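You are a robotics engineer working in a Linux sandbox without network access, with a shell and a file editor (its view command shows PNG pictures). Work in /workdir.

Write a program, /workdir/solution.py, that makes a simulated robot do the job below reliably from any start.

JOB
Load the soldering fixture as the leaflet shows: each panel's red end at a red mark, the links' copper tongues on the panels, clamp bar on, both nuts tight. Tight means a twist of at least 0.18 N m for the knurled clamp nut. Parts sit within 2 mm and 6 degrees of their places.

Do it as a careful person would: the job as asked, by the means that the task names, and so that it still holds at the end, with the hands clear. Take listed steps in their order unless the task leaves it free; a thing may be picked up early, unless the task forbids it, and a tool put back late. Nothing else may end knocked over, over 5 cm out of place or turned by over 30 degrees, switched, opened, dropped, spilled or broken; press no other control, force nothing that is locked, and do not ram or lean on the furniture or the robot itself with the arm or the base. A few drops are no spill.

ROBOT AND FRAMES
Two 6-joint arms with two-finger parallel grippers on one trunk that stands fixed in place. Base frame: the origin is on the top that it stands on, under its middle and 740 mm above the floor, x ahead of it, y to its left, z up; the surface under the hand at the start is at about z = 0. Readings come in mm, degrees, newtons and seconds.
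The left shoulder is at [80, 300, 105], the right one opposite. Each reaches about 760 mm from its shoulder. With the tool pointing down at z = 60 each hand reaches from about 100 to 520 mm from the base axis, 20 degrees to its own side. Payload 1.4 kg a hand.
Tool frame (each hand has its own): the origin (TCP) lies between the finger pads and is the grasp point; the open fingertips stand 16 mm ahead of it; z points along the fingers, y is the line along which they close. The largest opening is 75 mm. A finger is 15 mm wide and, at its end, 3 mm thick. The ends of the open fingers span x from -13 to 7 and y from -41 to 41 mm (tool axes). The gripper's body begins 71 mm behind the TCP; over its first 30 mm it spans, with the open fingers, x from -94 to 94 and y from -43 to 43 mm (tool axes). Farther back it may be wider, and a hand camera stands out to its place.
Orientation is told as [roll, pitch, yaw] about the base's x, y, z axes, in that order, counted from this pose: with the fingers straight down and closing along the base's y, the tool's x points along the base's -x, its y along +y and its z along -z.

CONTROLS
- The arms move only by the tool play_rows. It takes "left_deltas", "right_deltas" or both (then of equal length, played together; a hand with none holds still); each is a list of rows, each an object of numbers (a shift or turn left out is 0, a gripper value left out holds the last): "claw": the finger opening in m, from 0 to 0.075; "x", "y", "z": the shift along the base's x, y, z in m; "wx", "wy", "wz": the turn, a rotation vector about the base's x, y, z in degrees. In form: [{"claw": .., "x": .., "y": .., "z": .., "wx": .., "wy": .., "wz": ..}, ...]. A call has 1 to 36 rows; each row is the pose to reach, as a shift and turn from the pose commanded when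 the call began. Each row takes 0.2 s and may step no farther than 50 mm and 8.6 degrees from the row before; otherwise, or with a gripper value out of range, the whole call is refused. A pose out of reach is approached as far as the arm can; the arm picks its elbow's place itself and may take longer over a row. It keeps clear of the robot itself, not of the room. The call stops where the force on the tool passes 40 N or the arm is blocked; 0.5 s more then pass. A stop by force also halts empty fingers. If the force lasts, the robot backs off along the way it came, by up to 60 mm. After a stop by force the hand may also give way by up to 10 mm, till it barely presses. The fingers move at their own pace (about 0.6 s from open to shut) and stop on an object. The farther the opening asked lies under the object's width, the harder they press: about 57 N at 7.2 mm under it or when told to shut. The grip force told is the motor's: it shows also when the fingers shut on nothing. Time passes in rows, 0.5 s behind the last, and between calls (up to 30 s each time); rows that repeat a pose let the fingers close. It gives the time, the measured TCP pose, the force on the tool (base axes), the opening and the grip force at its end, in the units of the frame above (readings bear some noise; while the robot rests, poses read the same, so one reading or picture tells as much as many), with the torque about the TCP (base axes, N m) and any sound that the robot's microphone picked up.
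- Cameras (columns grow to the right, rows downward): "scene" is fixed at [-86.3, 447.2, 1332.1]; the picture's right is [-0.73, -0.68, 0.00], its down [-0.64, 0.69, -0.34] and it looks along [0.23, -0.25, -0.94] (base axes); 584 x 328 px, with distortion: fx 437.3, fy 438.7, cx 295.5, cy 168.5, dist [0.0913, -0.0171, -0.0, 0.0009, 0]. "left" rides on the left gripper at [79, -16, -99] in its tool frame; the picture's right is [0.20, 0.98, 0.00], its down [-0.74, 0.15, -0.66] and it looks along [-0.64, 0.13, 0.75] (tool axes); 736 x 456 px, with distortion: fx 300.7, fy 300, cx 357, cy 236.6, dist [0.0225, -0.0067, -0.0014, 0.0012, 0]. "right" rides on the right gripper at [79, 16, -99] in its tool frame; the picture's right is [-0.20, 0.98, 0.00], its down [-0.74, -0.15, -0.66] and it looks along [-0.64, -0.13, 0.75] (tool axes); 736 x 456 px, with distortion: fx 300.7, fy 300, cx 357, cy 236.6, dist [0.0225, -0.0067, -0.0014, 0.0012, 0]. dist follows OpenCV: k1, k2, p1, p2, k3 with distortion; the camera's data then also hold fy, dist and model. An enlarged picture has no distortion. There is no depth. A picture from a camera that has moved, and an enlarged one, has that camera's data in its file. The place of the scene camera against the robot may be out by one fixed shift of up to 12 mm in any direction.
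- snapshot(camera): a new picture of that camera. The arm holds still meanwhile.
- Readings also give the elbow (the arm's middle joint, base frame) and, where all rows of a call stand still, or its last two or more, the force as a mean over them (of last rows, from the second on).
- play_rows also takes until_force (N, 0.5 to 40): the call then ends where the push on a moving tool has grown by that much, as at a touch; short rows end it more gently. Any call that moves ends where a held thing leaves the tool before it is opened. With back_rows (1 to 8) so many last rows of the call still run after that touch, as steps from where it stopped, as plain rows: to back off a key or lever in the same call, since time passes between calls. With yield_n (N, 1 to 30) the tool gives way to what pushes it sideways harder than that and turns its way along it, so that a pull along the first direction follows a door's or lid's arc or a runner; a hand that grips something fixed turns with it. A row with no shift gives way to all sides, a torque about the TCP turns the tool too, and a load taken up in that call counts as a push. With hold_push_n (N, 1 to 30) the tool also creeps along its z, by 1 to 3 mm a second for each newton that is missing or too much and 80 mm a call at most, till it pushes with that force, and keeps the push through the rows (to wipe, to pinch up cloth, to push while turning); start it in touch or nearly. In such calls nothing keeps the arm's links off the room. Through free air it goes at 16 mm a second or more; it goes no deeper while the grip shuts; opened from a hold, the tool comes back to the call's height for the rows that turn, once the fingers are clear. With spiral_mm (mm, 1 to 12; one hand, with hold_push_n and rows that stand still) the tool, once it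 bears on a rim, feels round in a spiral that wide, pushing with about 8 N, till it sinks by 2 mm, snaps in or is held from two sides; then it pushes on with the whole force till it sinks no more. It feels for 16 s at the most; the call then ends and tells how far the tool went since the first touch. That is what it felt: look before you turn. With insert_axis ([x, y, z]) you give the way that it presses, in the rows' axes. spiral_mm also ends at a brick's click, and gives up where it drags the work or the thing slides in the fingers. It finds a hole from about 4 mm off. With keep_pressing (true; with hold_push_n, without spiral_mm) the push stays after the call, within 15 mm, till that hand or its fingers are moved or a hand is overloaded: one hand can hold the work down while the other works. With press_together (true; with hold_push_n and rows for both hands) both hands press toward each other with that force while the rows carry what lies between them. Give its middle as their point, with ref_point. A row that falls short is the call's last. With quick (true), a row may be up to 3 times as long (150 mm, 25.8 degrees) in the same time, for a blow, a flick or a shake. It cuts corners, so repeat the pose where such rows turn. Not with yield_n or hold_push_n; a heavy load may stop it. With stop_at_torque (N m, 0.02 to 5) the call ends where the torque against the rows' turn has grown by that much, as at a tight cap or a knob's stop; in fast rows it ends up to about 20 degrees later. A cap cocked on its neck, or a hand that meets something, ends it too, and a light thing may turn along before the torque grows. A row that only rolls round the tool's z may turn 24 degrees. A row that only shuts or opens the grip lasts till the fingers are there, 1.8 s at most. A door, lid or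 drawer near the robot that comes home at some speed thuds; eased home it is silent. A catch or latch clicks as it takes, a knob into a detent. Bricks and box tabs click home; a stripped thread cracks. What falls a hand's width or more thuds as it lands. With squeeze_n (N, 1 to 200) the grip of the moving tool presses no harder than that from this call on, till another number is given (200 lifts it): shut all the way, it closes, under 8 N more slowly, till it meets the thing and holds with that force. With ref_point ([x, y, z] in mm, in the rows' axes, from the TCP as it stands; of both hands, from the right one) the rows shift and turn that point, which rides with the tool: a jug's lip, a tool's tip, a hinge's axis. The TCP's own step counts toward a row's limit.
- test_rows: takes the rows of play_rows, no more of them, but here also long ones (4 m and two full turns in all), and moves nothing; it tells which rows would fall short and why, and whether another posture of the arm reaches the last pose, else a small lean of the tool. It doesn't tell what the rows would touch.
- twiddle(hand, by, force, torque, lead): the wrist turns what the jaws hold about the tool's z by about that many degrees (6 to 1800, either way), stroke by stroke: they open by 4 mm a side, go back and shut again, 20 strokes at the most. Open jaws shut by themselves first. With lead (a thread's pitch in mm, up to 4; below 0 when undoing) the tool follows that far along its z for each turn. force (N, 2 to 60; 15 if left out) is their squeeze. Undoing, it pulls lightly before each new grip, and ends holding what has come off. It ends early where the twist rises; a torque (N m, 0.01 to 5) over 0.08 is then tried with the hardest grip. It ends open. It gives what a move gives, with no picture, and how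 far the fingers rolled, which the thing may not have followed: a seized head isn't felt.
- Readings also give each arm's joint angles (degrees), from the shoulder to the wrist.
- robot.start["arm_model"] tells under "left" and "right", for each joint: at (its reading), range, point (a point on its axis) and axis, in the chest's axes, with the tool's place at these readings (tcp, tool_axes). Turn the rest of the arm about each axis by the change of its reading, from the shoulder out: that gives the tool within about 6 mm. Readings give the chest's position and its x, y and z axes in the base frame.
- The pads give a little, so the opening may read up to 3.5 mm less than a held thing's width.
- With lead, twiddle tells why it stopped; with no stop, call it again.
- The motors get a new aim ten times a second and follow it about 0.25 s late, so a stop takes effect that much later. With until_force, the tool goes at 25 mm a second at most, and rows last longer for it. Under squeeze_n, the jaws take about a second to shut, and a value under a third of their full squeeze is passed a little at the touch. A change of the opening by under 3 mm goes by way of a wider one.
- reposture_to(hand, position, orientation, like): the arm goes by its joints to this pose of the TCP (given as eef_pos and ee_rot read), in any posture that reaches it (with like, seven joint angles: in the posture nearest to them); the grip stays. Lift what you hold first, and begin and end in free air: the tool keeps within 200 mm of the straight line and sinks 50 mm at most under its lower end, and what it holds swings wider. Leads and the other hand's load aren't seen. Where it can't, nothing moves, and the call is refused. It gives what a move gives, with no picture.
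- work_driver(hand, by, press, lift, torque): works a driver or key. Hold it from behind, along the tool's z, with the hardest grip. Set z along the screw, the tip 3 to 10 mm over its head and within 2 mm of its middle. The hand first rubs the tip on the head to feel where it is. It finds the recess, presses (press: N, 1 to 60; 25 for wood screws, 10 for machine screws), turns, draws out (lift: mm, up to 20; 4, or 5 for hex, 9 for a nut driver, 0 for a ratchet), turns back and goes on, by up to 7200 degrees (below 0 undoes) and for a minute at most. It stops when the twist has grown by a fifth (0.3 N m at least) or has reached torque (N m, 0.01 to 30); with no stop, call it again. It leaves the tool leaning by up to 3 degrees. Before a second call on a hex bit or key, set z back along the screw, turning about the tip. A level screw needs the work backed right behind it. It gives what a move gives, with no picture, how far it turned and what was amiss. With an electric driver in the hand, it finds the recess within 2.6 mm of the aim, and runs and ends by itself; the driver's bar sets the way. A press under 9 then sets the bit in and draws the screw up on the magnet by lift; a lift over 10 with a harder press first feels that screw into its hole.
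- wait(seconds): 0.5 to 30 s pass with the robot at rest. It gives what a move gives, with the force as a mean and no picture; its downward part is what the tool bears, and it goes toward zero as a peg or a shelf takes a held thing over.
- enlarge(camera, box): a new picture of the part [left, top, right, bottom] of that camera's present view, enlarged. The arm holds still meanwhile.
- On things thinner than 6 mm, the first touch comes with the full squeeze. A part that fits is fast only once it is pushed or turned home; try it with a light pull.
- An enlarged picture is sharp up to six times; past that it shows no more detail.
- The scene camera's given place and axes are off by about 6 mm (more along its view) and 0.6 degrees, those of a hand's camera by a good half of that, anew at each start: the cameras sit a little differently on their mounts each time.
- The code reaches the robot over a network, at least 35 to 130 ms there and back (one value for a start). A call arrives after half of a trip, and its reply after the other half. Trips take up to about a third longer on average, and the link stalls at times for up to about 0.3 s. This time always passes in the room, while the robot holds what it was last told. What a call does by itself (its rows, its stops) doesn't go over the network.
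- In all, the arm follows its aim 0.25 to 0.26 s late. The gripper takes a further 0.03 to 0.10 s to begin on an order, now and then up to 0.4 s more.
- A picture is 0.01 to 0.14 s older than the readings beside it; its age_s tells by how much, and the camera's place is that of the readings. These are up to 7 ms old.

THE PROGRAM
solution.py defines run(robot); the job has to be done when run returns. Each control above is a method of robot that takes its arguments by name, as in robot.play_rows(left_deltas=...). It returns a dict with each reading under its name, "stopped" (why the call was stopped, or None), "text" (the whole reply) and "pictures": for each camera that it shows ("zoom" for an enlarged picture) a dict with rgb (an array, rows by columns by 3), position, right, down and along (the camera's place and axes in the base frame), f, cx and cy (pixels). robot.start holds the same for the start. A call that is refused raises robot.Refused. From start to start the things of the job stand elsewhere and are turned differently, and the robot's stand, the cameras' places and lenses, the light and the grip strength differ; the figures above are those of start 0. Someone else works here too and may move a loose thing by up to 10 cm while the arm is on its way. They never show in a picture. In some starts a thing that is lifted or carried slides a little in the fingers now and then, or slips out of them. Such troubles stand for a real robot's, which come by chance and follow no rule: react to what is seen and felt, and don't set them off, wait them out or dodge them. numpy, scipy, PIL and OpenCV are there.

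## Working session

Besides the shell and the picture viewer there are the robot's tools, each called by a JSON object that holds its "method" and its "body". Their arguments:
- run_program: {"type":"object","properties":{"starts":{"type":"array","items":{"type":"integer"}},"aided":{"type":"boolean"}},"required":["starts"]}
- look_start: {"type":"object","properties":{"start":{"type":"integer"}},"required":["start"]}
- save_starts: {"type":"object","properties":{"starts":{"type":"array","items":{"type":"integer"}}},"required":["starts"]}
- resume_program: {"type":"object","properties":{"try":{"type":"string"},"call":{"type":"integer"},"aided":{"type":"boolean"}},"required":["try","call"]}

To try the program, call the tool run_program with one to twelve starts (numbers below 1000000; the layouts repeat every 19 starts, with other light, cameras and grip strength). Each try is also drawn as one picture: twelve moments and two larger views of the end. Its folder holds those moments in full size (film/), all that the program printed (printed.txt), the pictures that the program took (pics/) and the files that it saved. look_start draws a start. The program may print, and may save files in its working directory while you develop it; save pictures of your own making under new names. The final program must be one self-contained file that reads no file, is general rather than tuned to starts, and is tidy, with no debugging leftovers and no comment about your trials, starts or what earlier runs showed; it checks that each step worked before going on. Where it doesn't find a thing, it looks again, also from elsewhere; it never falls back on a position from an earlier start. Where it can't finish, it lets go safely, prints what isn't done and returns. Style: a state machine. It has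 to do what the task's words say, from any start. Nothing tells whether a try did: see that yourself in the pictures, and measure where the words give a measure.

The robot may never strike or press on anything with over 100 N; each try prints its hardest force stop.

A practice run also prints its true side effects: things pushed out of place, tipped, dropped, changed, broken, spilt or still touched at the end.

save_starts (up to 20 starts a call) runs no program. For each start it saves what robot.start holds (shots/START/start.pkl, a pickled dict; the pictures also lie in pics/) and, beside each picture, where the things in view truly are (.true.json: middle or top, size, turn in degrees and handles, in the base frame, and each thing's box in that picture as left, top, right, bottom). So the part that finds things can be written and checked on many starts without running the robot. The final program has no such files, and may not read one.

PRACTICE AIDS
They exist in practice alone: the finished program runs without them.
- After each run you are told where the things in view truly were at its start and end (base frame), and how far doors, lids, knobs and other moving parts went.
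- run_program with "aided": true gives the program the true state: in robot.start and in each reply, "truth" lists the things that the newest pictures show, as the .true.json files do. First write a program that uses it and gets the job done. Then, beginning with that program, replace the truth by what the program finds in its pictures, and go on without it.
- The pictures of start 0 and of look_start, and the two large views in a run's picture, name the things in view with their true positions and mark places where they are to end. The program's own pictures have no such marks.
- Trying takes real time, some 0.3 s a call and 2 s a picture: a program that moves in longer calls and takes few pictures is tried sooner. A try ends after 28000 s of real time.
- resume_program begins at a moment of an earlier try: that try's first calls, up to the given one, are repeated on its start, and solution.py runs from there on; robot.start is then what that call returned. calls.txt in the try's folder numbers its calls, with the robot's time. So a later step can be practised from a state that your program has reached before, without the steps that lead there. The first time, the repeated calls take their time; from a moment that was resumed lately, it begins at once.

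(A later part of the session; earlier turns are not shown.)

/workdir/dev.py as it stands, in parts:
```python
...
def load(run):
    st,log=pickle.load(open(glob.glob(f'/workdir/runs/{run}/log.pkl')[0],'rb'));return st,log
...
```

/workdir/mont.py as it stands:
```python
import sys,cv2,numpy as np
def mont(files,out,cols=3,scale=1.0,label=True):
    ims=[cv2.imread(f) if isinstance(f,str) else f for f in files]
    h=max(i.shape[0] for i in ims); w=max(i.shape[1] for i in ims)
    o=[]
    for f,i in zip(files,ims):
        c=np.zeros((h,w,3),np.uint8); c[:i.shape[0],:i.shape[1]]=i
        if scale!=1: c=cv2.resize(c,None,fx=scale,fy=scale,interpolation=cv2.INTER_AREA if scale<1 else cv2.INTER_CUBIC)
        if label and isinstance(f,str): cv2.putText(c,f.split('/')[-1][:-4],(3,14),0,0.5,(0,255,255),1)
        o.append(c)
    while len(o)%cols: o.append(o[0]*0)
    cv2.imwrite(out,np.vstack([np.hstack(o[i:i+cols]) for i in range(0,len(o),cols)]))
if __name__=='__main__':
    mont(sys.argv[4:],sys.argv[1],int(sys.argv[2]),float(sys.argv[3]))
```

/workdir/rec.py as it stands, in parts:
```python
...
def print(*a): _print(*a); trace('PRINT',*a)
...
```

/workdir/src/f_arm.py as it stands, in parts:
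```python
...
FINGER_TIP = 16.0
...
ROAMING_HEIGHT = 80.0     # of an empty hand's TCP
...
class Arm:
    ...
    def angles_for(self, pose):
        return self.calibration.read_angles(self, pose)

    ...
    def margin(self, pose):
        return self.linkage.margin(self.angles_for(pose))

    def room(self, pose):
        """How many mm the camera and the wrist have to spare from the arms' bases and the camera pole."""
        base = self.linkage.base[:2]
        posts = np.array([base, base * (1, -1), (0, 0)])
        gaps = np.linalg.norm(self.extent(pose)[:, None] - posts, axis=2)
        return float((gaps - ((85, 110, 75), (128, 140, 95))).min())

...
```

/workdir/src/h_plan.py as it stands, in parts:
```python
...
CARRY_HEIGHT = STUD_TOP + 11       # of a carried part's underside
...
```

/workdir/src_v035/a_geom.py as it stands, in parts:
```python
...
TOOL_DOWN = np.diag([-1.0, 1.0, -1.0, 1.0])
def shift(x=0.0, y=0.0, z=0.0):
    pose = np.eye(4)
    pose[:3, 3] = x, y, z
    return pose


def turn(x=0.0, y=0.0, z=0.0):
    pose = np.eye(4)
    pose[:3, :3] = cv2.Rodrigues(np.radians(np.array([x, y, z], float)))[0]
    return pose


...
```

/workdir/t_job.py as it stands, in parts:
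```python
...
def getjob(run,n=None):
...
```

```bash
cd /workdir && grep "seen panel" runs/038_start21/trace.txt | awk '$6>300 || substr($5,2)+0>300' | head; cat t_job.py t_plan.py; cat src/e_kin.py src/d_find.py
```

```text
14   seen panel v13 (337.2 -129.1 18.1 y179.6 t4.0) sh0.73 n46 m9
230   seen panel v229 (341.1 -245.6 10.1 y179.4 t0.2) sh0.75 n33 m11
from dev import *
import io
class FakeRobot:
    Refused=RuntimeError
def getjob(run,n=None):
    d=glob.glob(f'runs/{run}')[0]
    ck=pickle.load(open(d+'/ck.pkl','rb'));st=pickle.load(open(d+'/start.pkl','rb'))
    if n is None: n=min(ck)
    R=FakeRobot();R.start=st
    class U(pickle.Unpickler):
        def persistent_load(s,i): return R if i=='REC' else KINDS[int(i[1:])] if i[0]=='K' else None if i=='V' else globals()[i[1:]]
    job=U(io.BytesIO(ck[n][1])).load();job.bench.update_assembly()
    for arm in job.arms: arm.lens=View(st['pictures'][arm.side])
    return job
from dev import *
FX=pickle.load(open('view/fixtures.pkl','rb'))
class R: pass
for s in range(19):
    r=R();r.start=pickle.load(open(f'shots/{s}/start.pkl','rb'));b=Bench();b.calibration.begin(FX[s])
    arms=[Arm(r,h,dict(r.start),b.calibration) for h in('left','right')]
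    T={}
    for c in ['scene','left','right']:
        for t in json.load(open(f'shots/{s}/pics/000_{c}.true.json'))['things']: T[tuple(t['centre'])]=t
    b.bare[:]=True;C=TABLE_CELLS
    def block(W,sx,sy): 
        L=apply(inverse(W),C);b.bare[(abs(L[...,0])<sx/2+3)&(abs(L[...,1])<sy/2+3)]=False
    block(FX[s],119,355);block(shift(),100,100);block(shift(60,300),90,200);block(shift(60,-300),90,200)
    for t in T.values():
        W=shift(*t['centre'][:2],t['foot_top_z'][0])@turn(z=t['yaw']+180);block(W,*t['size'][:2])
        for k in KINDS:
            if t['name'].endswith(k.name): b.parts.append(Part(k,W))
    o='';t0=time.time()
    for pl in b.places:
        if not b.loose(pl.kind): o+="- ";pl.filled=True;continue
        for _ in range(3):
            p=choose_plan(b,arms,pl)
            if p is None: o+='NONE';break
            o+=f"{p.arm.side[0].upper() if p.direct else p.arm.side[0]}{'/' if tilt_of(p.grasp@TOOL_DOWN)>1 else ''}{p.cost:.0f}"
            if p.direct: b.parts.remove(p.part);break
            p.part.pose=p.goal
        pl.filled=True;o+=' '
    print(s,round(FX[s][1,3]),o,round(time.time()-t0,1))
# ----------------------------------------------------------------------------------------------
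# Kinematics, from the robot's own arm model.
# ----------------------------------------------------------------------------------------------

class Linkage:
    """An arm's six angles: swing, upper arm, elbow, wrist pitch, wrist side tilt, roll."""

    def __init__(self, model, chest):
        real = [i for i, axis in enumerate(model["axis"]) if any(axis)]
        axes, at, ranges = (np.array(model[key], float)[real] for key in ("axis", "at", "range"))
        points = np.array(model["point"])[real] + chest
        tool = shift(*np.add(model["tcp"], chest)) @ turn(*rotation_vector(np.array(model["tool_axes"]).T))
        wrist = points[5] + axes[5] * np.dot(points[4] - points[5], axes[5])
        self.base = np.array([*points[0, :2], points[1, 2]])
        self.offset, self.upper, self.fore, self.drop = np.linalg.norm(
            np.diff([self.base, *points[1:4], wrist], axis=0), axis=1)
        self.wrist = apply(inverse(tool), wrist)
        angles = self.angles(tool)
        swung = turn(z=angles[0])[:3, :3]
        signs = np.sign(np.sum(axes * swung.T[[2, 1, 1, 1, 0, 2]], axis=1))
        self.limits = np.sort(angles[:, None] + signs[:, None] * (ranges - at[:, None]), axis=1)
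        self.limits[2, 0] = 12.0

    def pose(self, angles):
        swing, upper, elbow, pitch, side, roll = angles
        return (shift(*self.base) @ turn(z=swing) @ shift(x=self.offset) @ turn(y=upper)
                @ shift(z=self.upper) @ turn(y=elbow) @ shift(z=self.fore) @ turn(y=pitch)
                @ shift(z=-self.drop) @ turn(x=side) @ turn(z=roll) @ TOOL_DOWN @ shift(*-self.wrist))

    def angles(self, pose):
        """The angles for a tool pose; out of reach, the elbow comes out straight."""
        x, y, z = apply(pose, self.wrist) - self.base
        swing = math.atan2(y, x)
        hand = turn(z=-math.degrees(swing)) @ pose @ TOOL_DOWN
        pitch, roll = math.atan2(hand[0, 2], hand[2, 2]), math.atan2(hand[1, 0], hand[1, 1])
        side = -math.atan2(hand[1, 2], math.hypot(hand[1, 0], hand[1, 1]))
        out = math.hypot(x, y) - self.offset + self.drop * math.sin(pitch)
        up = z + self.drop * math.cos(pitch)
        bend = (out ** 2 + up ** 2 - self.upper ** 2 - self.fore ** 2) / (2 * self.upper * self.fore)
        elbow = math.acos(min(max(bend, -1.0), 1.0))
        upper = math.atan2(out, up) - math.atan2(self.fore * math.sin(elbow),
                                                 self.upper + self.fore * math.cos(elbow))
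        return np.degrees([swing, upper, elbow, pitch - upper - elbow, side, roll])

    def margin(self, angles):
        """How many degrees the joint nearest to its end has left."""
        return float(min((angles - self.limits[:, 0]).min(), (self.limits[:, 1] - angles).min()))

    def path(self, start, end, shares):
        """Tool poses on the way between two, with the wrist swinging round the arm's base."""
        def polar(pose):
            angles, wrist = self.angles(pose), apply(pose, self.wrist) - self.base
            return np.array([angles[0], length(wrist[:2]), wrist[2], angles[1:4].sum(), *angles[4:]])

        return [shift(*self.base) @ turn(z=swing) @ shift(x=out, z=up) @ turn(y=pitch) @ turn(x=side)
                @ turn(z=roll) @ TOOL_DOWN @ shift(*-self.wrist)
                for swing, out, up, pitch, side, roll
                in polar(start) + np.outer(shares, polar(end) - polar(start))]


class Calibration:
    """The fixture's place and both arms' errors, fitted to the hands' sightings of the fixture.

    An arm's values: six joint offsets, two sags, and a shift and a tilt of its foot.
    """

    ARM_DOUBT = (0.7, 0.6, 0.6, 2.5, 2.5, 3.5, 0.5, 0.3, 20, 20, 20, 0.3, 1.0)
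    SIGHTING_DOUBT = np.array([1.0, 1.0, 1.0, 0.25, 0.25, 0.25])
    START_DOUBT = 1.8     # of the TCP's read place in the pose that the arm starts in
    SLOTS = {"left": slice(3, 16), "right": slice(16, 29)}

    def __init__(self):
        self.doubt = np.array((30, 30, 6) + 2 * self.ARM_DOUBT)
        self.prior, self.values = np.zeros((2, len(self.doubt)))
        self.clues, self.slopes, self.postures = [], [], []

    def begin(self, fixture, arms):
        self.prior[:3] = self.values[:3] = *fixture[:2, 3], yaw_of(fixture)
        for arm in arms:
            self.solve(functools.partial(self.start_misses, arm))

    def fixture(self, values=None):
        x, y, yaw = (self.values if values is None else values)[:3]
        return shift(x, y) @ turn(z=yaw)

    def foot(self, arm, values):
        return moved(np.eye(4), np.r_[values[self.SLOTS[arm.side]][8:], 0])

    def errors(self, arm, angles, values):
        """True minus read joint angles: a fixed part, and a sag that grows with the arm's reach."""
        own = values[self.SLOTS[arm.side]]
        upper, fore = np.sin(np.radians([angles[1], angles[1] + angles[2]]))
        return own[:6] + [0, own[6] * (upper + fore - 1.2), own[7] * (fore - 0.9), 0, 0, 0]

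    def true_pose(self, arm, read_pose, values=None):
        values, angles = self.values if values is None else values, arm.linkage.angles(read_pose)
        return self.foot(arm, values) @ arm.linkage.pose(angles + self.errors(arm, angles, values))

    def read_angles(self, arm, true_pose):
        angles = arm.linkage.angles(inverse(self.foot(arm, self.values)) @ true_pose)
        return angles - self.errors(arm, angles, self.values)

    def start_misses(self, arm, values):
        return difference(arm.start_pose, self.true_pose(arm, arm.start_pose, values))[:3] / self.START_DOUBT

    def sighting_misses(self, arm, read_pose, tool_on_fixture, values):
        seen = self.fixture(values) @ tool_on_fixture
        return difference(seen, self.true_pose(arm, read_pose, values)) / self.SIGHTING_DOUBT

    def add(self, arm, tool_on_fixture):
        angles = arm.linkage.angles(arm.read_pose)
        if not any(other is arm and np.abs(old - angles).max() < 8 for other, old in self.postures):
            self.postures.append((arm, angles))
            self.solve(functools.partial(self.sighting_misses, arm, arm.read_pose, tool_on_fixture))
            trace("calib", arm.side, self.clues[-1](self.values), self.values[:3], self.values[self.SLOTS[arm.side]])

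    def solve(self, clue):
        """Fits the values anew with one more clue: a function of them that should give zeros."""
        steps = np.eye(len(self.values)) / 10
        self.clues.append(clue)
        self.slopes.append(10 * np.transpose([clue(self.values + step) for step in steps] - clue(self.values)))
        jacobian = np.vstack(self.slopes + [np.diag(1 / self.doubt)])
        for _ in range(4):
            misses = [known(self.values) for known in self.clues] + [(self.values - self.prior) / self.doubt]
            self.values = self.values - np.linalg.lstsq(jacobian, np.concatenate(misses), rcond=None)[0]
# ----------------------------------------------------------------------------------------------
# Finding things in a view.
# ----------------------------------------------------------------------------------------------

WORK_AREA = np.array([(20.0, -820.0), (560.0, 820.0)])


def locate(view, shape, guesses, doubt, others=(), span=0.0, finalists=3):
    """The best fit of a shape near any of the guesses; fit.world is its pose in the base frame.

    others: (shape, pose) of what may hide it or lie behind it. span: how far round to search.
    """
    to_camera = inverse(view.pose)
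    others = view.fingers + [(other, to_camera @ pose) for other, pose in others]
    steps = np.linspace(-span, span, 2 * round(span / 2.5) + 1)
    shifts = np.array(list(itertools.product(steps, steps, [0.0]))) @ to_camera[:3, :3].T
    starts = []
    for guess in guesses:
        guess = to_camera @ guess
        outline = Outline(view, shape, guess, others, spacing=9)
        if len(outline) >= 6:
            scale = view.f / np.median(apply(guess, outline.points)[:, 2])
            for rank, (offset, merit) in enumerate(outline.best_shifts(view, guess, shifts, max(1.5 * scale, 1.5))):
                starts.append((rank, -merit, scale, guess, shift(*offset) @ guess))
    fits = []
    for rank, _, scale, guess, start in sorted(starts, key=lambda entry: entry[:2])[:finalists]:
        if rank and any(fit.share > 0.88 for fit in fits):
            break
        reaches = [round(max(mm * scale, least)) for mm, least in ((4, 6), (2, 4), (1, 3), (0, 3))]
        fit = Fit(view, shape, guess, doubt, others, reaches, start, spacing=np.clip(2.5 * scale, 3, 7))
        fit.world = view.pose @ fit.pose
        fits.append(fit)
    return max(fits, key=lambda fit: fit.merit, default=None)


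def good(fit, share=0.7, count=25):
    return fit is not None and fit.share >= share and fit.count >= count


def patches(view, material, height):
    """Patches of a material's colour in the work area, as (pose, length, width) at that height."""
    mask = (view.paint == material).astype(np.uint8)
    gap = max(3, round(view.f / 70))
    mask = cv2.morphologyEx(mask, cv2.MORPH_CLOSE, np.ones((gap, gap), np.uint8))
    mask = cv2.morphologyEx(mask, cv2.MORPH_OPEN, np.ones((2, 2), np.uint8))
    for contour in cv2.findContours(mask, cv2.RETR_EXTERNAL, cv2.CHAIN_APPROX_SIMPLE)[0]:
        points = view.ground(contour[:, 0], height)[:, :2]
        (x, y), (long, short), yaw = cv2.minAreaRect(points.astype(np.float32))
        if long < short:
            long, short, yaw = short, long, yaw + 90
        if cv2.contourArea(contour) > 20 and np.all((WORK_AREA[0] < (x, y)) & ((x, y) < WORK_AREA[1])):
            yield shift(x, y) @ turn(z=yaw), long, short


def find_fixture(view, angle_doubt, near=None):
    """Fits the fixture where red marks lie as its own do: near a known pose, or else wholly in view."""
    spots = np.array([place_of(pose)[:2] for pose, long, short in patches(view, RED, PLATE_TOP)
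                      if 22 < long < 44 and short < 16])
    guesses = []
    for (a, b), (m, n) in itertools.product(itertools.combinations(spots, 2),
                                            itertools.permutations(MARKS[:, :2], 2)):
        if abs(length(b - a) / length(n - m) - 1) < 0.1:
            yaw = math.degrees(math.atan2(*(b - a)[::-1]) - math.atan2(*(n - m)[::-1]))
            guess = shift(*(a + b) / 2) @ turn(z=yaw) @ shift(*-(m + n) / 2)
            if all(length(difference(guess, other)) > 8 for other in guesses):
                guesses.append(guess)
    if near is not None:
        guesses = [near] + [guess for guess in guesses if length(difference(guess, near)) < 55]
    fit = locate(view, FIXTURE, guesses, (15, 15, 12, angle_doubt, angle_doubt, 4), span=10, finalists=6)
    if good(fit, 0.8, 200) and (near is not None or view.inside(view.pixels(apply(fit.world, MARKS)), 10).all()):
        return fit
    return None


def panel_guesses(view):
    for pose, long, short in patches(view, CELL, 14):
        if 25 < long < 62 and 15 < short < 46:
            yield [pose @ turn(z=yaw) @ shift(z=11) for yaw in (0, 90, 180, 270)]
    for pose, long, short in patches(view, RED, 14):
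        if 26 < long < 46 and short < 14:
            yield [pose @ turn(z=yaw) @ shift(x=-25.5, z=11) for yaw in (90, 270)]


def link_guesses(view):
    for pose, long, short in patches(view, WOOD, 14):
        if 45 < long < 125 and 7 < short < 60:
            yield [pose @ turn(z=yaw + skew) @ shift(z=3) for yaw in (0, 180) for skew in (-9, 0, 9)]


def bar_guesses(view):
    for pose, long, short in patches(view, BLUE, 8):
        if 90 < long < 420 and 14 < short < 60:
            yield [pose @ shift(x=end * (long / 2 - 174)) for end in (-1, 1)]


def nut_guesses(view):
    for pose, long, short in patches(view, RED, 12):
        if 22 < long < 60 and 18 < short < 38:
            slants = [np.eye(4)] + [turn(*25 * np.array([math.cos(a), math.sin(a)])) for a in np.arange(6) * np.pi / 3]
            yield [shift(*pose[:2, 3], 13) @ slant @ shift(z=-10) for slant in slants]


@dataclasses.dataclass(eq=False)
class Kind:
    """A sort of part: how it looks, how it is held and how it goes into its place."""
    name: str
    shape: Shape
    guesses: object      # gives, for a view, lists of poses at which one may lie
    tilt_doubt: float
    width: float         # between the fingers
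    opening: float       # of the fingers as they come down round it
    tip_height: float    # of the fingertips over its underside, in the grip
    squeeze: float
    entry: float         # how far over its seat it first meets a guide, pin or stud
    span: float          # from its middle to what has to line up with the fixture
    tolerance: float     # how well it has to be lined up before it is lowered
    twins: tuple         # turns about z after which it is the same

    @property
    def height(self):
        return self.shape.corners[:, 2].max()

    @property
    def radius(self):
        return np.linalg.norm(self.shape.corners[:, :2], axis=1).max()

    def either_way(self, pose):
        """The pose, and the one turned end for end if that is a different one."""
        return [pose] if 180 in self.twins else [pose, pose @ turn(z=180)]

    def find(self, view):
        doubt = (10, 10, 8, self.tilt_doubt, self.tilt_doubt, 10)
        fits = [locate(view, self.shape, guesses, doubt, span=10, finalists=4) for guesses in self.guesses(view)]
        fits += [locate(view, self.shape, self.either_way(fit.world)[1:], doubt) for fit in fits if good(fit, 0.5)]
        found = []
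        for fit in sorted(filter(good, fits), key=lambda fit: -fit.merit):
            if fit.spread[:2].max() < 7.5 and all(length(difference(fit.world, other.world)[:2]) > 12
                                                for other in found):
                found.append(fit)
        return found


PANELS = Kind("panel", PANEL, panel_guesses, tilt_doubt=3, width=36, opening=50, tip_height=-2.5,
              squeeze=25, entry=GUIDE_TOP - PAD_TOP, span=25, tolerance=1.3, twins=(0,))
LINKS = Kind("link", LINK, link_guesses, tilt_doubt=3, width=12, opening=28, tip_height=11,
             squeeze=40, entry=PIN_TOP - PLATE_TOP, span=18, tolerance=0.9, twins=(0,))
BARS = Kind("clamp bar", BAR, bar_guesses, tilt_doubt=1, width=20, opening=36, tip_height=3,
            squeeze=200, entry=STUD_TOP - COLLAR_TOP, span=STUD_Y, tolerance=1.1, twins=(0, 180))
NUTS = Kind("nut", NUT, nut_guesses, tilt_doubt=10, width=27.5, opening=43, tip_height=5,
            squeeze=30, entry=8, span=0, tolerance=0.7, twins=tuple(range(0, 360, 15)))
KINDS = PANELS, LINKS, BARS, NUTS
```

```bash
cd /workdir && cat dev.py | head -20; cat > t1.py <<'E'
from t_job import *
ck=pickle.load(open('runs/038_start21/ck.pkl','rb'));print({k:v[0] for k,v in ck.items()})
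job=getjob('038_start21',220)
b=job.bench
print(job.arms[0].linkage.limits, job.arms[0].linkage.wrist, job.arms[0].linkage.base)
pose=shift(136,186,15.5)@turn(z=77)
for arm in job.arms:
  for yaw in (0,180):
    for lean in (-28,-20,-14,0,14,20,28):
        grasp=shift(0,0,-2.5+abs(lean)/12)@turn(z=yaw)@turn(y=lean)@shift(x=-1.5,z=FINGER_TIP)@TOOL_DOWN
        tool=pose@grasp
        lifted = shift(z=max(CARRY_HEIGHT - pose[2, 3], ROAMING_HEIGHT - tool[2, 3])) @ tool
        print(arm.side,yaw,lean,arm.angles_for(tool).round(),round(arm.margin(tool)),round(arm.margin(lifted)),round(arm.room(tool)))
E
python3 t1.py; grep -n "test_rows" runs/038_start21/calls.txt | sed -n 1,3p | cut -c1-300; python3 - <<'E'
import pickle
st,log=pickle.load(open('/workdir/runs/038_start21/log.pkl','rb'))
for i in list(range(168,173))+list(range(220,226)):
    print(i,log[i][0],log[i][3]['text'][:420].replace('\n',' ') if log[i][0]=='test_rows' else '')
E
```

```text
import glob,pickle,sys,time,json,os
import numpy as np
np.set_printoptions(precision=2,suppress=True,linewidth=200)
for _f in sorted(glob.glob('/workdir/src/*.py')):
    exec(compile(open(_f).read(),_f,'exec'),globals())
from mont import mont
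def trace(*a): pass
def draw(view,items,scale=1,im=None):
    if im is None: im=cv2.resize(np.clip(view.rgb[...,::-1],0,255).astype(np.uint8),None,fx=scale,fy=scale,interpolation=cv2.INTER_CUBIC)
    for fit in items:
        if not hasattr(fit,'outline'): continue
        px,_=fit.outline.project(view,fit.pose)
        for p,m in zip(px,fit.matched):
            cv2.circle(im,tuple(int(round(v)) for v in ((p+.5)*scale-.5)),1,(0,255,0) if m else (255,0,255),-1)
    return im
def wire(view,shape,pose,scale=1,im=None,col=(0,255,255)):
    if im is None: im=draw(view,[],scale)
    C=apply(pose,shape.corners);px=(view.project(C)+.5)*scale-.5
    facing = shape.planes[:, :3] @ place_of(inverse(pose)) + shape.planes[:, 3] > 0
    for e in shape.edges:
{32: 'CHOOSE', 48: 'CHOOSE', 58: 'CHOOSE', 75: 'CARRY', 78: 'SEAT', 86: 'CHOOSE', 108: 'CARRY', 111: 'SEAT', 121: 'CHOOSE', 146: 'CARRY', 149: 'SEAT', 159: 'CHOOSE', 177: 'CHOOSE', 203: 'CARRY', 206: 'SEAT', 220: 'CHOOSE', 230: 'CHOOSE', 235: 'CHOOSE', 253: 'CHOOSE', 264: 'CHOOSE', 274: 'CHOOSE', 284: 'CHOOSE'}
[[-148.    173.  ]
 [ -88.    118.  ]
 [  12.    161.25]
 [-254.25  -78.25]
 [ -88.     88.  ]
 [-118.    118.  ]] [ -44.     -0.03 -166.27] [  59.9 -299.9  105.1]
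right 0 -28 [  83.   32.   72. -135.   -2.   -6.] 56 46 33
right 0 -20 [  83.   40.   57. -120.   -1.   -5.] 42 30 13
right 0 -14 [  83.   47.   43. -108.   -1.   -5.] 29 17 -1
right 0 0 [ 82.  71.  -0. -74.   1.  -5.] -12 -12 -28
right 0 14 [ 82.  75.  -0. -64.   2.  -4.] -15 -19 -40
right 0 20 [ 82.  76.  -0. -59.   2.  -4.] -19 -23 -40
right 0 28 [ 82.  79.  -0. -54.   3.  -3.] -25 -29 -36
right 180 -28 [ 82.  73.  -0. -48.   3. 176.] -58 -58 -30
right 180 -20 [ 82.  71.  -0. -54.   2. 176.] -58 -58 -17
right 180 -14 [ 82.  70.  -0. -59.   2. 175.] -57 -57 -5
right 180 0 [ 83.  41.  55. -99.   1. 174.] -56 -56 7
right 180 14 [  84.   28.   80. -125.   -1.  174.] -56 -56 14
right 180 20 [  84.   24.   88. -136.   -2.  173.] -55 -56 20
right 180 28 [  84.   20.   99. -150.   -3.  173.] -55 -55 30
left 0 -28 [-66. -10. 124. -89.  17. 148.] -30 -30 46
left 0 -20 [-61. -18. 128. -93.  14. 141.] -23 -23 25
left 0 -14 [-55. -24. 130. -95.  11. 135.] -17 -16 11
left 0 0 [ -38.  -35.  137. -100.    1.  117.] 1 1 -16
left 0 14 [ -17.  -37.  141. -103.  -13.   95.] 20 12 -28
left 0 20 [  -7.  -35.  142. -103.  -19.   85.] 19 12 -28
left 0 28 [   3.  -29.  144. -104.  -26.   73.] 17 11 -24
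left 180 -28 [ -36.  -40.  139. -108.  -25.  -63.] 23 18 -18
left 180 -20 [ -47.  -36.  136. -110.  -16.  -53.] 25 19 -5
left 180 -14 [ -54.  -32.  134. -110.  -10.  -47.] 27 19 -1
left 180 0 [ -65.  -19.  129. -108.    0.  -36.] 30 17 0
left 180 14 [ -73.   -5.  122. -103.    8.  -28.] 25 12 10
left 180 20 [ -75.    1.  119. -101.   10.  -25.] 23 10 17
left 180 28 [-78.   9. 115. -97.  12. -22.] 19 7 29
33:33 64.3 s test_rows
34:34 64.4 s test_rows
35:35 64.5 s test_rows
168 play_rows 
169 snapshot 
170 test_rows left hand would fall short: row 9 (row 9: the arm would meet the robot's body; short by 38.0 mm and 0.0 degrees; no clear posture reaches the last pose from here)
171 test_rows left hand would fall short: row 9 (row 9: the arm would meet the robot's body; short by 48.0 mm and 0.0 degrees; no clear posture reaches the last pose from here)
172 test_rows left hand would fall short: row 9 (row 9: the arm would meet the robot's body; short by 17.0 mm and 0.0 degrees; no clear posture reaches the last pose from here; it does with the tool turned by [3.0, 14.0, 4.0] degrees about the base axes)
220 test_rows left hand would fall short: row 9 (row 9: the arm would meet the robot's body; short by 33.0 mm and 0.0 degrees; no clear posture reaches the last pose from here; it does with the tool turned by [3.0, 15.0, 0.0] degrees about the base axes)
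221 test_rows left hand would fall short: row 9 (row 9: the arm would meet the robot's body; short by 46.0 mm and 0.0 degrees; no clear posture reaches the last pose from here)
222 test_rows left hand would fall short: row 9 (row 9: the arm would meet the robot's body; short by 11.0 mm and 0.0 degrees; no clear posture reaches the last pose from here; it does with the tool turned by [3.0, 14.0, 4.0] degrees about the base axes)
223 test_rows left hand would fall short: row 9 (row 9: the arm would meet the robot's body; short by 33.0 mm and 0.0 degrees; no clear posture reaches the last pose from here; it does with the tool turned by [3.0, 15.0, 0.0] degrees about the base axes)
224 test_rows left hand would fall short: row 9 (row 9: the arm would meet the robot's body; short by 46.0 mm and 0.0 degrees; no clear posture reaches the last pose from here)
225 test_rows left hand would fall short: row 9 (row 9: the arm would meet the robot's body; short by 11.0 mm and 0.0 degrees; no clear posture reaches the last pose from here; it does with the tool turned by [3.0, 14.0, 4.0] degrees about the base axes)
```

```bash
cd /workdir && cat runs/038*/trace.txt | grep "  seen" | awk '{sh=substr($(NF-2),3)+0; m=substr($NF,2)+0; if (sh<0.85||m<25) print}' | cut -c1-120 | head -70
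```

```text
9   seen panel v8 (264.3 298.8 12.0 y89.3 t0.5) sh0.82 n46 m26
9   seen panel v8 (200.0 300.7 10.5 y-89.6 t1.1) sh0.86 n32 m21
9   seen link v8 (309.1 -315.3 7.9 y85.8 t1.1) sh0.91 n32 m24
11   seen link v10 (288.9 -189.8 -0.2 y3.9 t0.8) sh0.79 n55 m25
13   seen panel v12 (264.2 297.8 12.7 y89.2 t0.6) sh0.82 n68 m38
13   seen panel v12 (331.0 344.8 10.8 y89.4 t0.6) sh0.76 n38 m14
16   seen link v15 (313.8 -318.7 5.3 y-95.3 t0.6) sh0.80 n45 m23
18   seen clamp bar v17 (397.1 85.5 0.1 y92.6 t0.3) sh0.83 n71 m41
20   seen link v19 (135.1 -189.0 3.5 y-70.3 t1.6) sh0.82 n80 m45
29   seen panel v28 (200.0 388.9 14.8 y89.0 t0.6) sh0.82 n109 m61
57   seen panel v56 (200.0 388.8 12.8 y89.5 t0.3) sh0.81 n46 m23
113   seen panel v112 (199.5 389.2 15.6 y89.6 t0.3) sh0.80 n118 m60
252   seen link v251 (310.7 -318.9 6.3 y85.1 t0.4) sh0.82 n107 m57
252   seen link v251 (289.2 -186.2 5.3 y6.1 t1.6) sh0.83 n72 m41
400   seen link v399 (135.8 -154.8 2.4 y41.1 t2.0) sh0.82 n70 m39
740   seen link v739 (331.4 35.9 6.2 y-87.3 t0.1) sh0.70 n35 m5
784   seen link v783 (222.9 -23.9 11.0 y-89.9 t0.9) sh0.78 n83 m34
790   seen link v789 (223.4 -25.0 11.5 y-90.1 t1.5) sh0.82 n89 m48
792   seen link v791 (222.5 -27.2 11.1 y-89.5 t1.3) sh0.79 n88 m40
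12   seen link v11 (242.7 -382.5 3.4 y1.0 t0.7) sh0.82 n106 m58
338   seen clamp bar v337 (401.0 -404.3 -0.4 y94.2 t0.1) sh0.96 n26 m23
14   seen panel v13 (337.2 -129.1 18.1 y179.6 t4.0) sh0.73 n46 m9
16   seen clamp bar v15 (366.6 -95.8 -10.8 y92.5 t0.8) sh0.80 n106 m50
19   seen panel v18 (177.9 81.5 15.7 y77.1 t1.2) sh0.83 n90 m51
19   seen panel v18 (115.7 95.8 15.6 y-102.9 t0.3) sh0.81 n73 m38
19   seen panel v18 (135.4 185.7 13.9 y77.0 t0.2) sh0.80 n33 m17
23   seen panel v22 (116.9 96.9 13.5 y-102.9 t0.3) sh0.80 n90 m46
54   seen panel v53 (112.9 104.8 10.4 y-103.5 t0.9) sh0.83 n38 m22
56   seen clamp bar v55 (361.3 -119.1 -3.2 y92.1 t0.1) sh0.70 n94 m14
71   seen panel v70 (115.3 96.2 13.7 y-103.1 t0.2) sh0.84 n93 m57
71   seen panel v70 (136.4 185.8 13.7 y77.0 t0.4) sh0.84 n41 m23
71   seen panel v70 (198.8 171.2 13.8 y-102.9 t0.6) sh0.75 n64 m22
230   seen panel v229 (341.1 -245.6 10.1 y179.4 t0.2) sh0.75 n33 m11
239   seen nut v238 (455.7 -440.2 -1.1 y-0.3 t0.1) sh0.96 n25 m23
241   seen clamp bar v240 (361.0 -119.5 -3.3 y92.2 t0.2) sh0.72 n98 m22
253   seen panel v252 (134.6 194.9 11.1 y76.8 t0.7) sh0.80 n52 m26
12   seen clamp bar v11 (377.4 -142.7 -1.9 y91.0 t0.4) sh0.80 n110 m55
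14   seen panel v13 (273.3 116.3 12.0 y107.3 t0.5) sh0.82 n32 m18
19   seen panel v18 (163.5 30.8 15.5 y-72.7 t0.4) sh0.83 n81 m46
19   seen panel v18 (135.5 118.4 14.4 y107.3 t0.4) sh0.76 n66 m24
21   seen panel v20 (272.7 113.1 12.7 y107.5 t0.6) sh0.84 n47 m28
47   seen panel v46 (196.6 137.1 13.7 y-72.7 t0.3) sh0.84 n76 m47
47   seen panel v46 (134.8 117.7 12.8 y107.3 t0.2) sh0.82 n42 m23
88   seen panel v87 (199.1 136.4 15.7 y-73.0 t0.6) sh0.72 n98 m19
312   seen clamp bar v311 (542.4 -506.8 1.8 y85.5 t0.1) sh0.72 n31 m7
363   seen link v362 (161.4 -363.6 -0.3 y26.9 t0.6) sh0.93 n27 m22
```

```bash
cd /workdir && n=$(grep -n "plan link between panels 4" runs/038_start19/trace.txt | head -1 | cut -d: -f1); tail -n +$n runs/038_start19/trace.txt | grep -v "  seen\|^[0-9]* fixture\|inspect\|calib\|STATE" | cut -c1-190 | head -60
```

```text
331 plan link between panels 4 and 5 right (133.3 -191.2 1.0 y-69.6 t1.1)->(223.8 -27.3 12.0 y-90.0 t0.0) lean0 True c9
346 approach [-0.5 0.8 0.9] right (132.8 -190.4 2.0 y-69.7 t1.9)->(180.0 -260.0 0.0 y150.0 t0.0) lean28 False c34
349 pregrasp v348 (133.2 -190.6 3.0 y-69.6 t1.3) sh0.99 n117 m115 d[0.3 0.2 1.1 0.6 0.1 0.1]
351 at grasp [-0.1 1. 1.4 0.5 0. -0.3] [-0.2 1. 0.1]
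352 closed 11.40 [-0.7 1.4 1.1 0.1 0.1 -0.2] [-0.6 0. 0.3] 36.40
354   stopped play_rows stopped in row 7 (right hand): the held thing left the tool; the commanded pose is now the measured one
354 PRINT Setback with the link between panels 4 and 5: the right arm was stopped in row 7 (right hand): the held thing left the tool; the commanded pose is now the measured one.
398 plan link between panels 4 and 5 right (135.6 -157.1 1.9 y41.5 t2.7)->(180.0 -180.0 0.0 y120.0 t0.0) lean0 False c11
411 approach [0.3 2.3 0.5] right (135.8 -154.8 2.4 y41.1 t2.0)->(180.0 -200.0 0.0 y120.0 t0.0) lean0 False c12
413 pregrasp v412 (134.0 -155.4 2.8 y40.9 t2.2) sh0.90 n103 m75 d[-1.8 0.8 0.4 -1.1 2.8 -0.3]
414 at grasp [-1. 0.6 0.6 -0.5 -0.1 0.3] [ 0.4 -0.2 1.1]
415 closed 11.20 [-1.5 0.3 1.2 -0.6 0.1 0.3] [-0.7 0.3 0.5] 37.80
419 held v418 (179.1 -200.8 15.7 y119.6 t0.6) sh0.83 n67 m39 d[-0.5 0.6 1. -0.1 -0.4 -0.4]
421 set down [-0.3 1.3 -2.2 0.5 0.3 0.2] [-2.4 0. 5.3]
457 plan link between panels 4 and 5 right (180.0 -200.0 0.0 y120.0 t0.0)->(223.8 -27.3 12.0 y-90.0 t0.0) lean0 True c2
479 approach [-0.3 -0.6 -0.2] right (179.7 -200.6 -0.2 y119.9 t1.9)->(223.8 -27.3 12.0 y-90.0 t0.0) lean0 True c3
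481 pregrasp v480 (179.6 -199.9 -1.2 y120.1 t0.6) sh0.87 n101 m70 d[ 0.6 -0.3 -1. 1.3 -0.4 0.3]
483 at grasp [-0.8 0.3 0.2 0.1 0.2 0.2] [0.5 0.2 1. ]
484 closed 11.20 [-0.3 -0.3 0.8 -0.1 -0.1 0.1] [-0.1 -0.3 -0.3] 38.10
488 held v487 (222.2 -25.6 34.3 y-89.8 t1.0) sh0.85 n61 m39 d[-0.5 0. 1.5 0.7 0.9 -0.1]
488 seat [-0.9 -1.1 22.2 0.6 0.8 0.2] 1.52 0 [2.4 4. 1.3]
490 held v489 (221.4 -27.3 25.7 y-89.6 t0.3) sh0.86 n65 m43 d[ 0. -0. -0.1 -0.1 -0.1 0. ]
490 seat [ 0.3 -1.8 13.9 -0. -0.3 0.4] 1.99 0 [-1. -2.5 0.3]
492 held v491 (223.1 -28.2 25.4 y-90.0 t0.3) sh0.88 n66 m48 d[ 0. 0. 0. 0. -0. 0.]
492 seat [ 0.4 -1.6 13.4 0. -0.3 0.3] 1.75 0 [-0.8 -2.2 0.2]
494 held v493 (225.1 -28.0 25.4 y-90.2 t0.2) sh0.92 n66 m54 d[-0. -0. 0. -0. 0.1 0.1]
494 seat [ 0.4 0.3 13.4 -0. -0. 0.1] 0.54 0 [-0.5 0.2 0.1]
496 held v495 (224.4 -27.3 14.2 y-90.2 t0.3) sh0.81 n57 m31 d[ 0.1 0. 0. 0.1 -0.2 -0. ]
496 seat [ 0.1 -0.2 2.5 0. 0.3 0. ] 0.26 1 [-0.5 0.2 0.9]
498 held v497 (224.1 -27.3 13.5 y-90.3 t0.2) sh0.78 n56 m24 d[ 0.2 0. 0.2 0.1 -0.2 -0.1]
498 seat [ 0.3 -0.2 1.9 0.1 0. -0.1] 0.40 2 [0.6 0.6 4. ]
500 held v499 (224.1 -27.7 13.7 y-90.3 t0.2) sh0.79 n56 m26 d[ 0.5 -0. 0.4 0.1 -0.3 -0. ]
500 seat [ 0.8 -0.3 2.2 0.2 -0.3 -0.1] 0.84 3 [0.3 3.3 6.2]
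502 held v501 (224.3 -27.5 13.6 y-90.4 t0.4) sh0.89 n63 m47 d[-0.6 0. -0.6 -0.2 0.3 0.1]
502 seat [-0. -0.2 1.7 -0.2 -0.2 -0.1] 0.24 0 [-1.5 -0.4 0.3]
504 held v503 (224.5 -27.3 13.3 y-90.4 t0.3) sh0.85 n60 m38 d[ 0. -0. 0. -0. 0. 0.]
504 seat [-0. -0.2 1.6 -0.3 -0.2 -0. ] 0.23 1 [-1.4 -0.4 2.1]
506 held v505 (224.8 -27.6 13.8 y-90.4 t0.3) sh0.80 n57 m29 d[ 0.5 -0. 0.5 0.2 -0.3 -0. ]
506 seat [ 0.4 -0.2 2.1 -0. -0.4 -0. ] 0.49 2 [-0.3 3.6 5.3]
508 held v507 (224.7 -28.5 16.2 y-90.4 t0.6) sh0.78 n58 m26 d[ 0.7 -0. 0.7 0.3 -0.4 -0.1]
508 seat [ 1.1 -0.2 4.1 0.3 -0.6 -0.1] 1.15 0 [-0.3 1.2 -1.5]
510 held v509 (224.7 -28.9 15.7 y-90.5 t0.4) sh0.81 n59 m30 d[ 0.6 -0. 0.5 0.1 -0.3 -0.1]
510 seat [ 1.7 -0.3 3.6 0.2 -0.5 -0.2] 1.73 1 [-0.4 1.9 1.4]
512 held v511 (224.4 -29.4 16.2 y-90.3 t0.8) sh0.78 n60 m26 d[ 0.7 -0. 0.8 0.3 -0.5 0. ]
512 seat [ 2.4 -0.4 4.4 0.5 -1. -0. ] 2.42 2 [0.5 2.4 4.9]
514 held v513 (223.9 -29.1 17.0 y-90.3 t0.6) sh0.79 n60 m28 d[-0. 0. -0.1 -0. -0.1 -0.1]
514 seat [ 2.3 -0.4 4.9 -0.4 -0.4 -0.1] 2.36 0 [-2. -3.8 -1.3]
516 held v515 (224.6 -25.8 23.7 y-90.1 t1.9) sh0.90 n65 m50 d[-2.4 0.1 -2.3 -0.8 1.6 0.2]
516 seat [-0.9 0.3 11.4 -1.2 1.2 0.1] 1.03 0 [-0.2 -0.7 -1.3]
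518 held v517 (223.5 -26.2 16.4 y-90.2 t1.2) sh0.79 n59 m27 d[-0. 0. -0.1 -0. -0. 0. ]
518 seat [-0.1 -0.3 4.7 -0.5 0.9 -0.1] 0.31 1 [-0.4 -0.6 1.3]
520 held v519 (223.5 -27.9 14.9 y-90.0 t1.0) sh0.80 n61 m30 d[ 1.7 -0.1 1.7 0.4 -1. -0.1]
520 seat [ 1.6 -0.3 3.3 0.7 -0.8 0.1] 1.61 2 [-0.7 -1.8 2.7]
522 held v521 (223.8 -28.8 15.6 y-90.2 t1.6) sh0.77 n59 m23 d[ 0.9 -0. 0.9 0.4 -0.7 -0.1]
522 seat [ 2.4 -0.3 4.1 1.2 -1.3 -0.1] 2.44 3 [0.7 1.4 7.1]
523 PRINT Setback with the link between panels 4 and 5: the part does not go into its place.
528 held v527 (462.8 -141.9 12.7 y90.2 t2.8) sh0.83 n65 m36 d[-2.4 -0.1 -2.5 -1.7 1.5 0.4]
531 set down [ 0.2 0.2 1. -0.1 0.1 -0.1] [1.5 0.3 3.8]
533 plan link between panels 4 and 5 right (460.0 -140.0 0.0 y90.0 t0.0)->(223.6 -27.3 12.0 y-90.0 t0.0) lean0 True c7
536 approach [ 0.2 -2.2 0.7] right (460.2 -142.2 0.7 y89.5 t1.8)->(223.6 -27.3 12.0 y-90.0 t0.0) lean0 True c7
```

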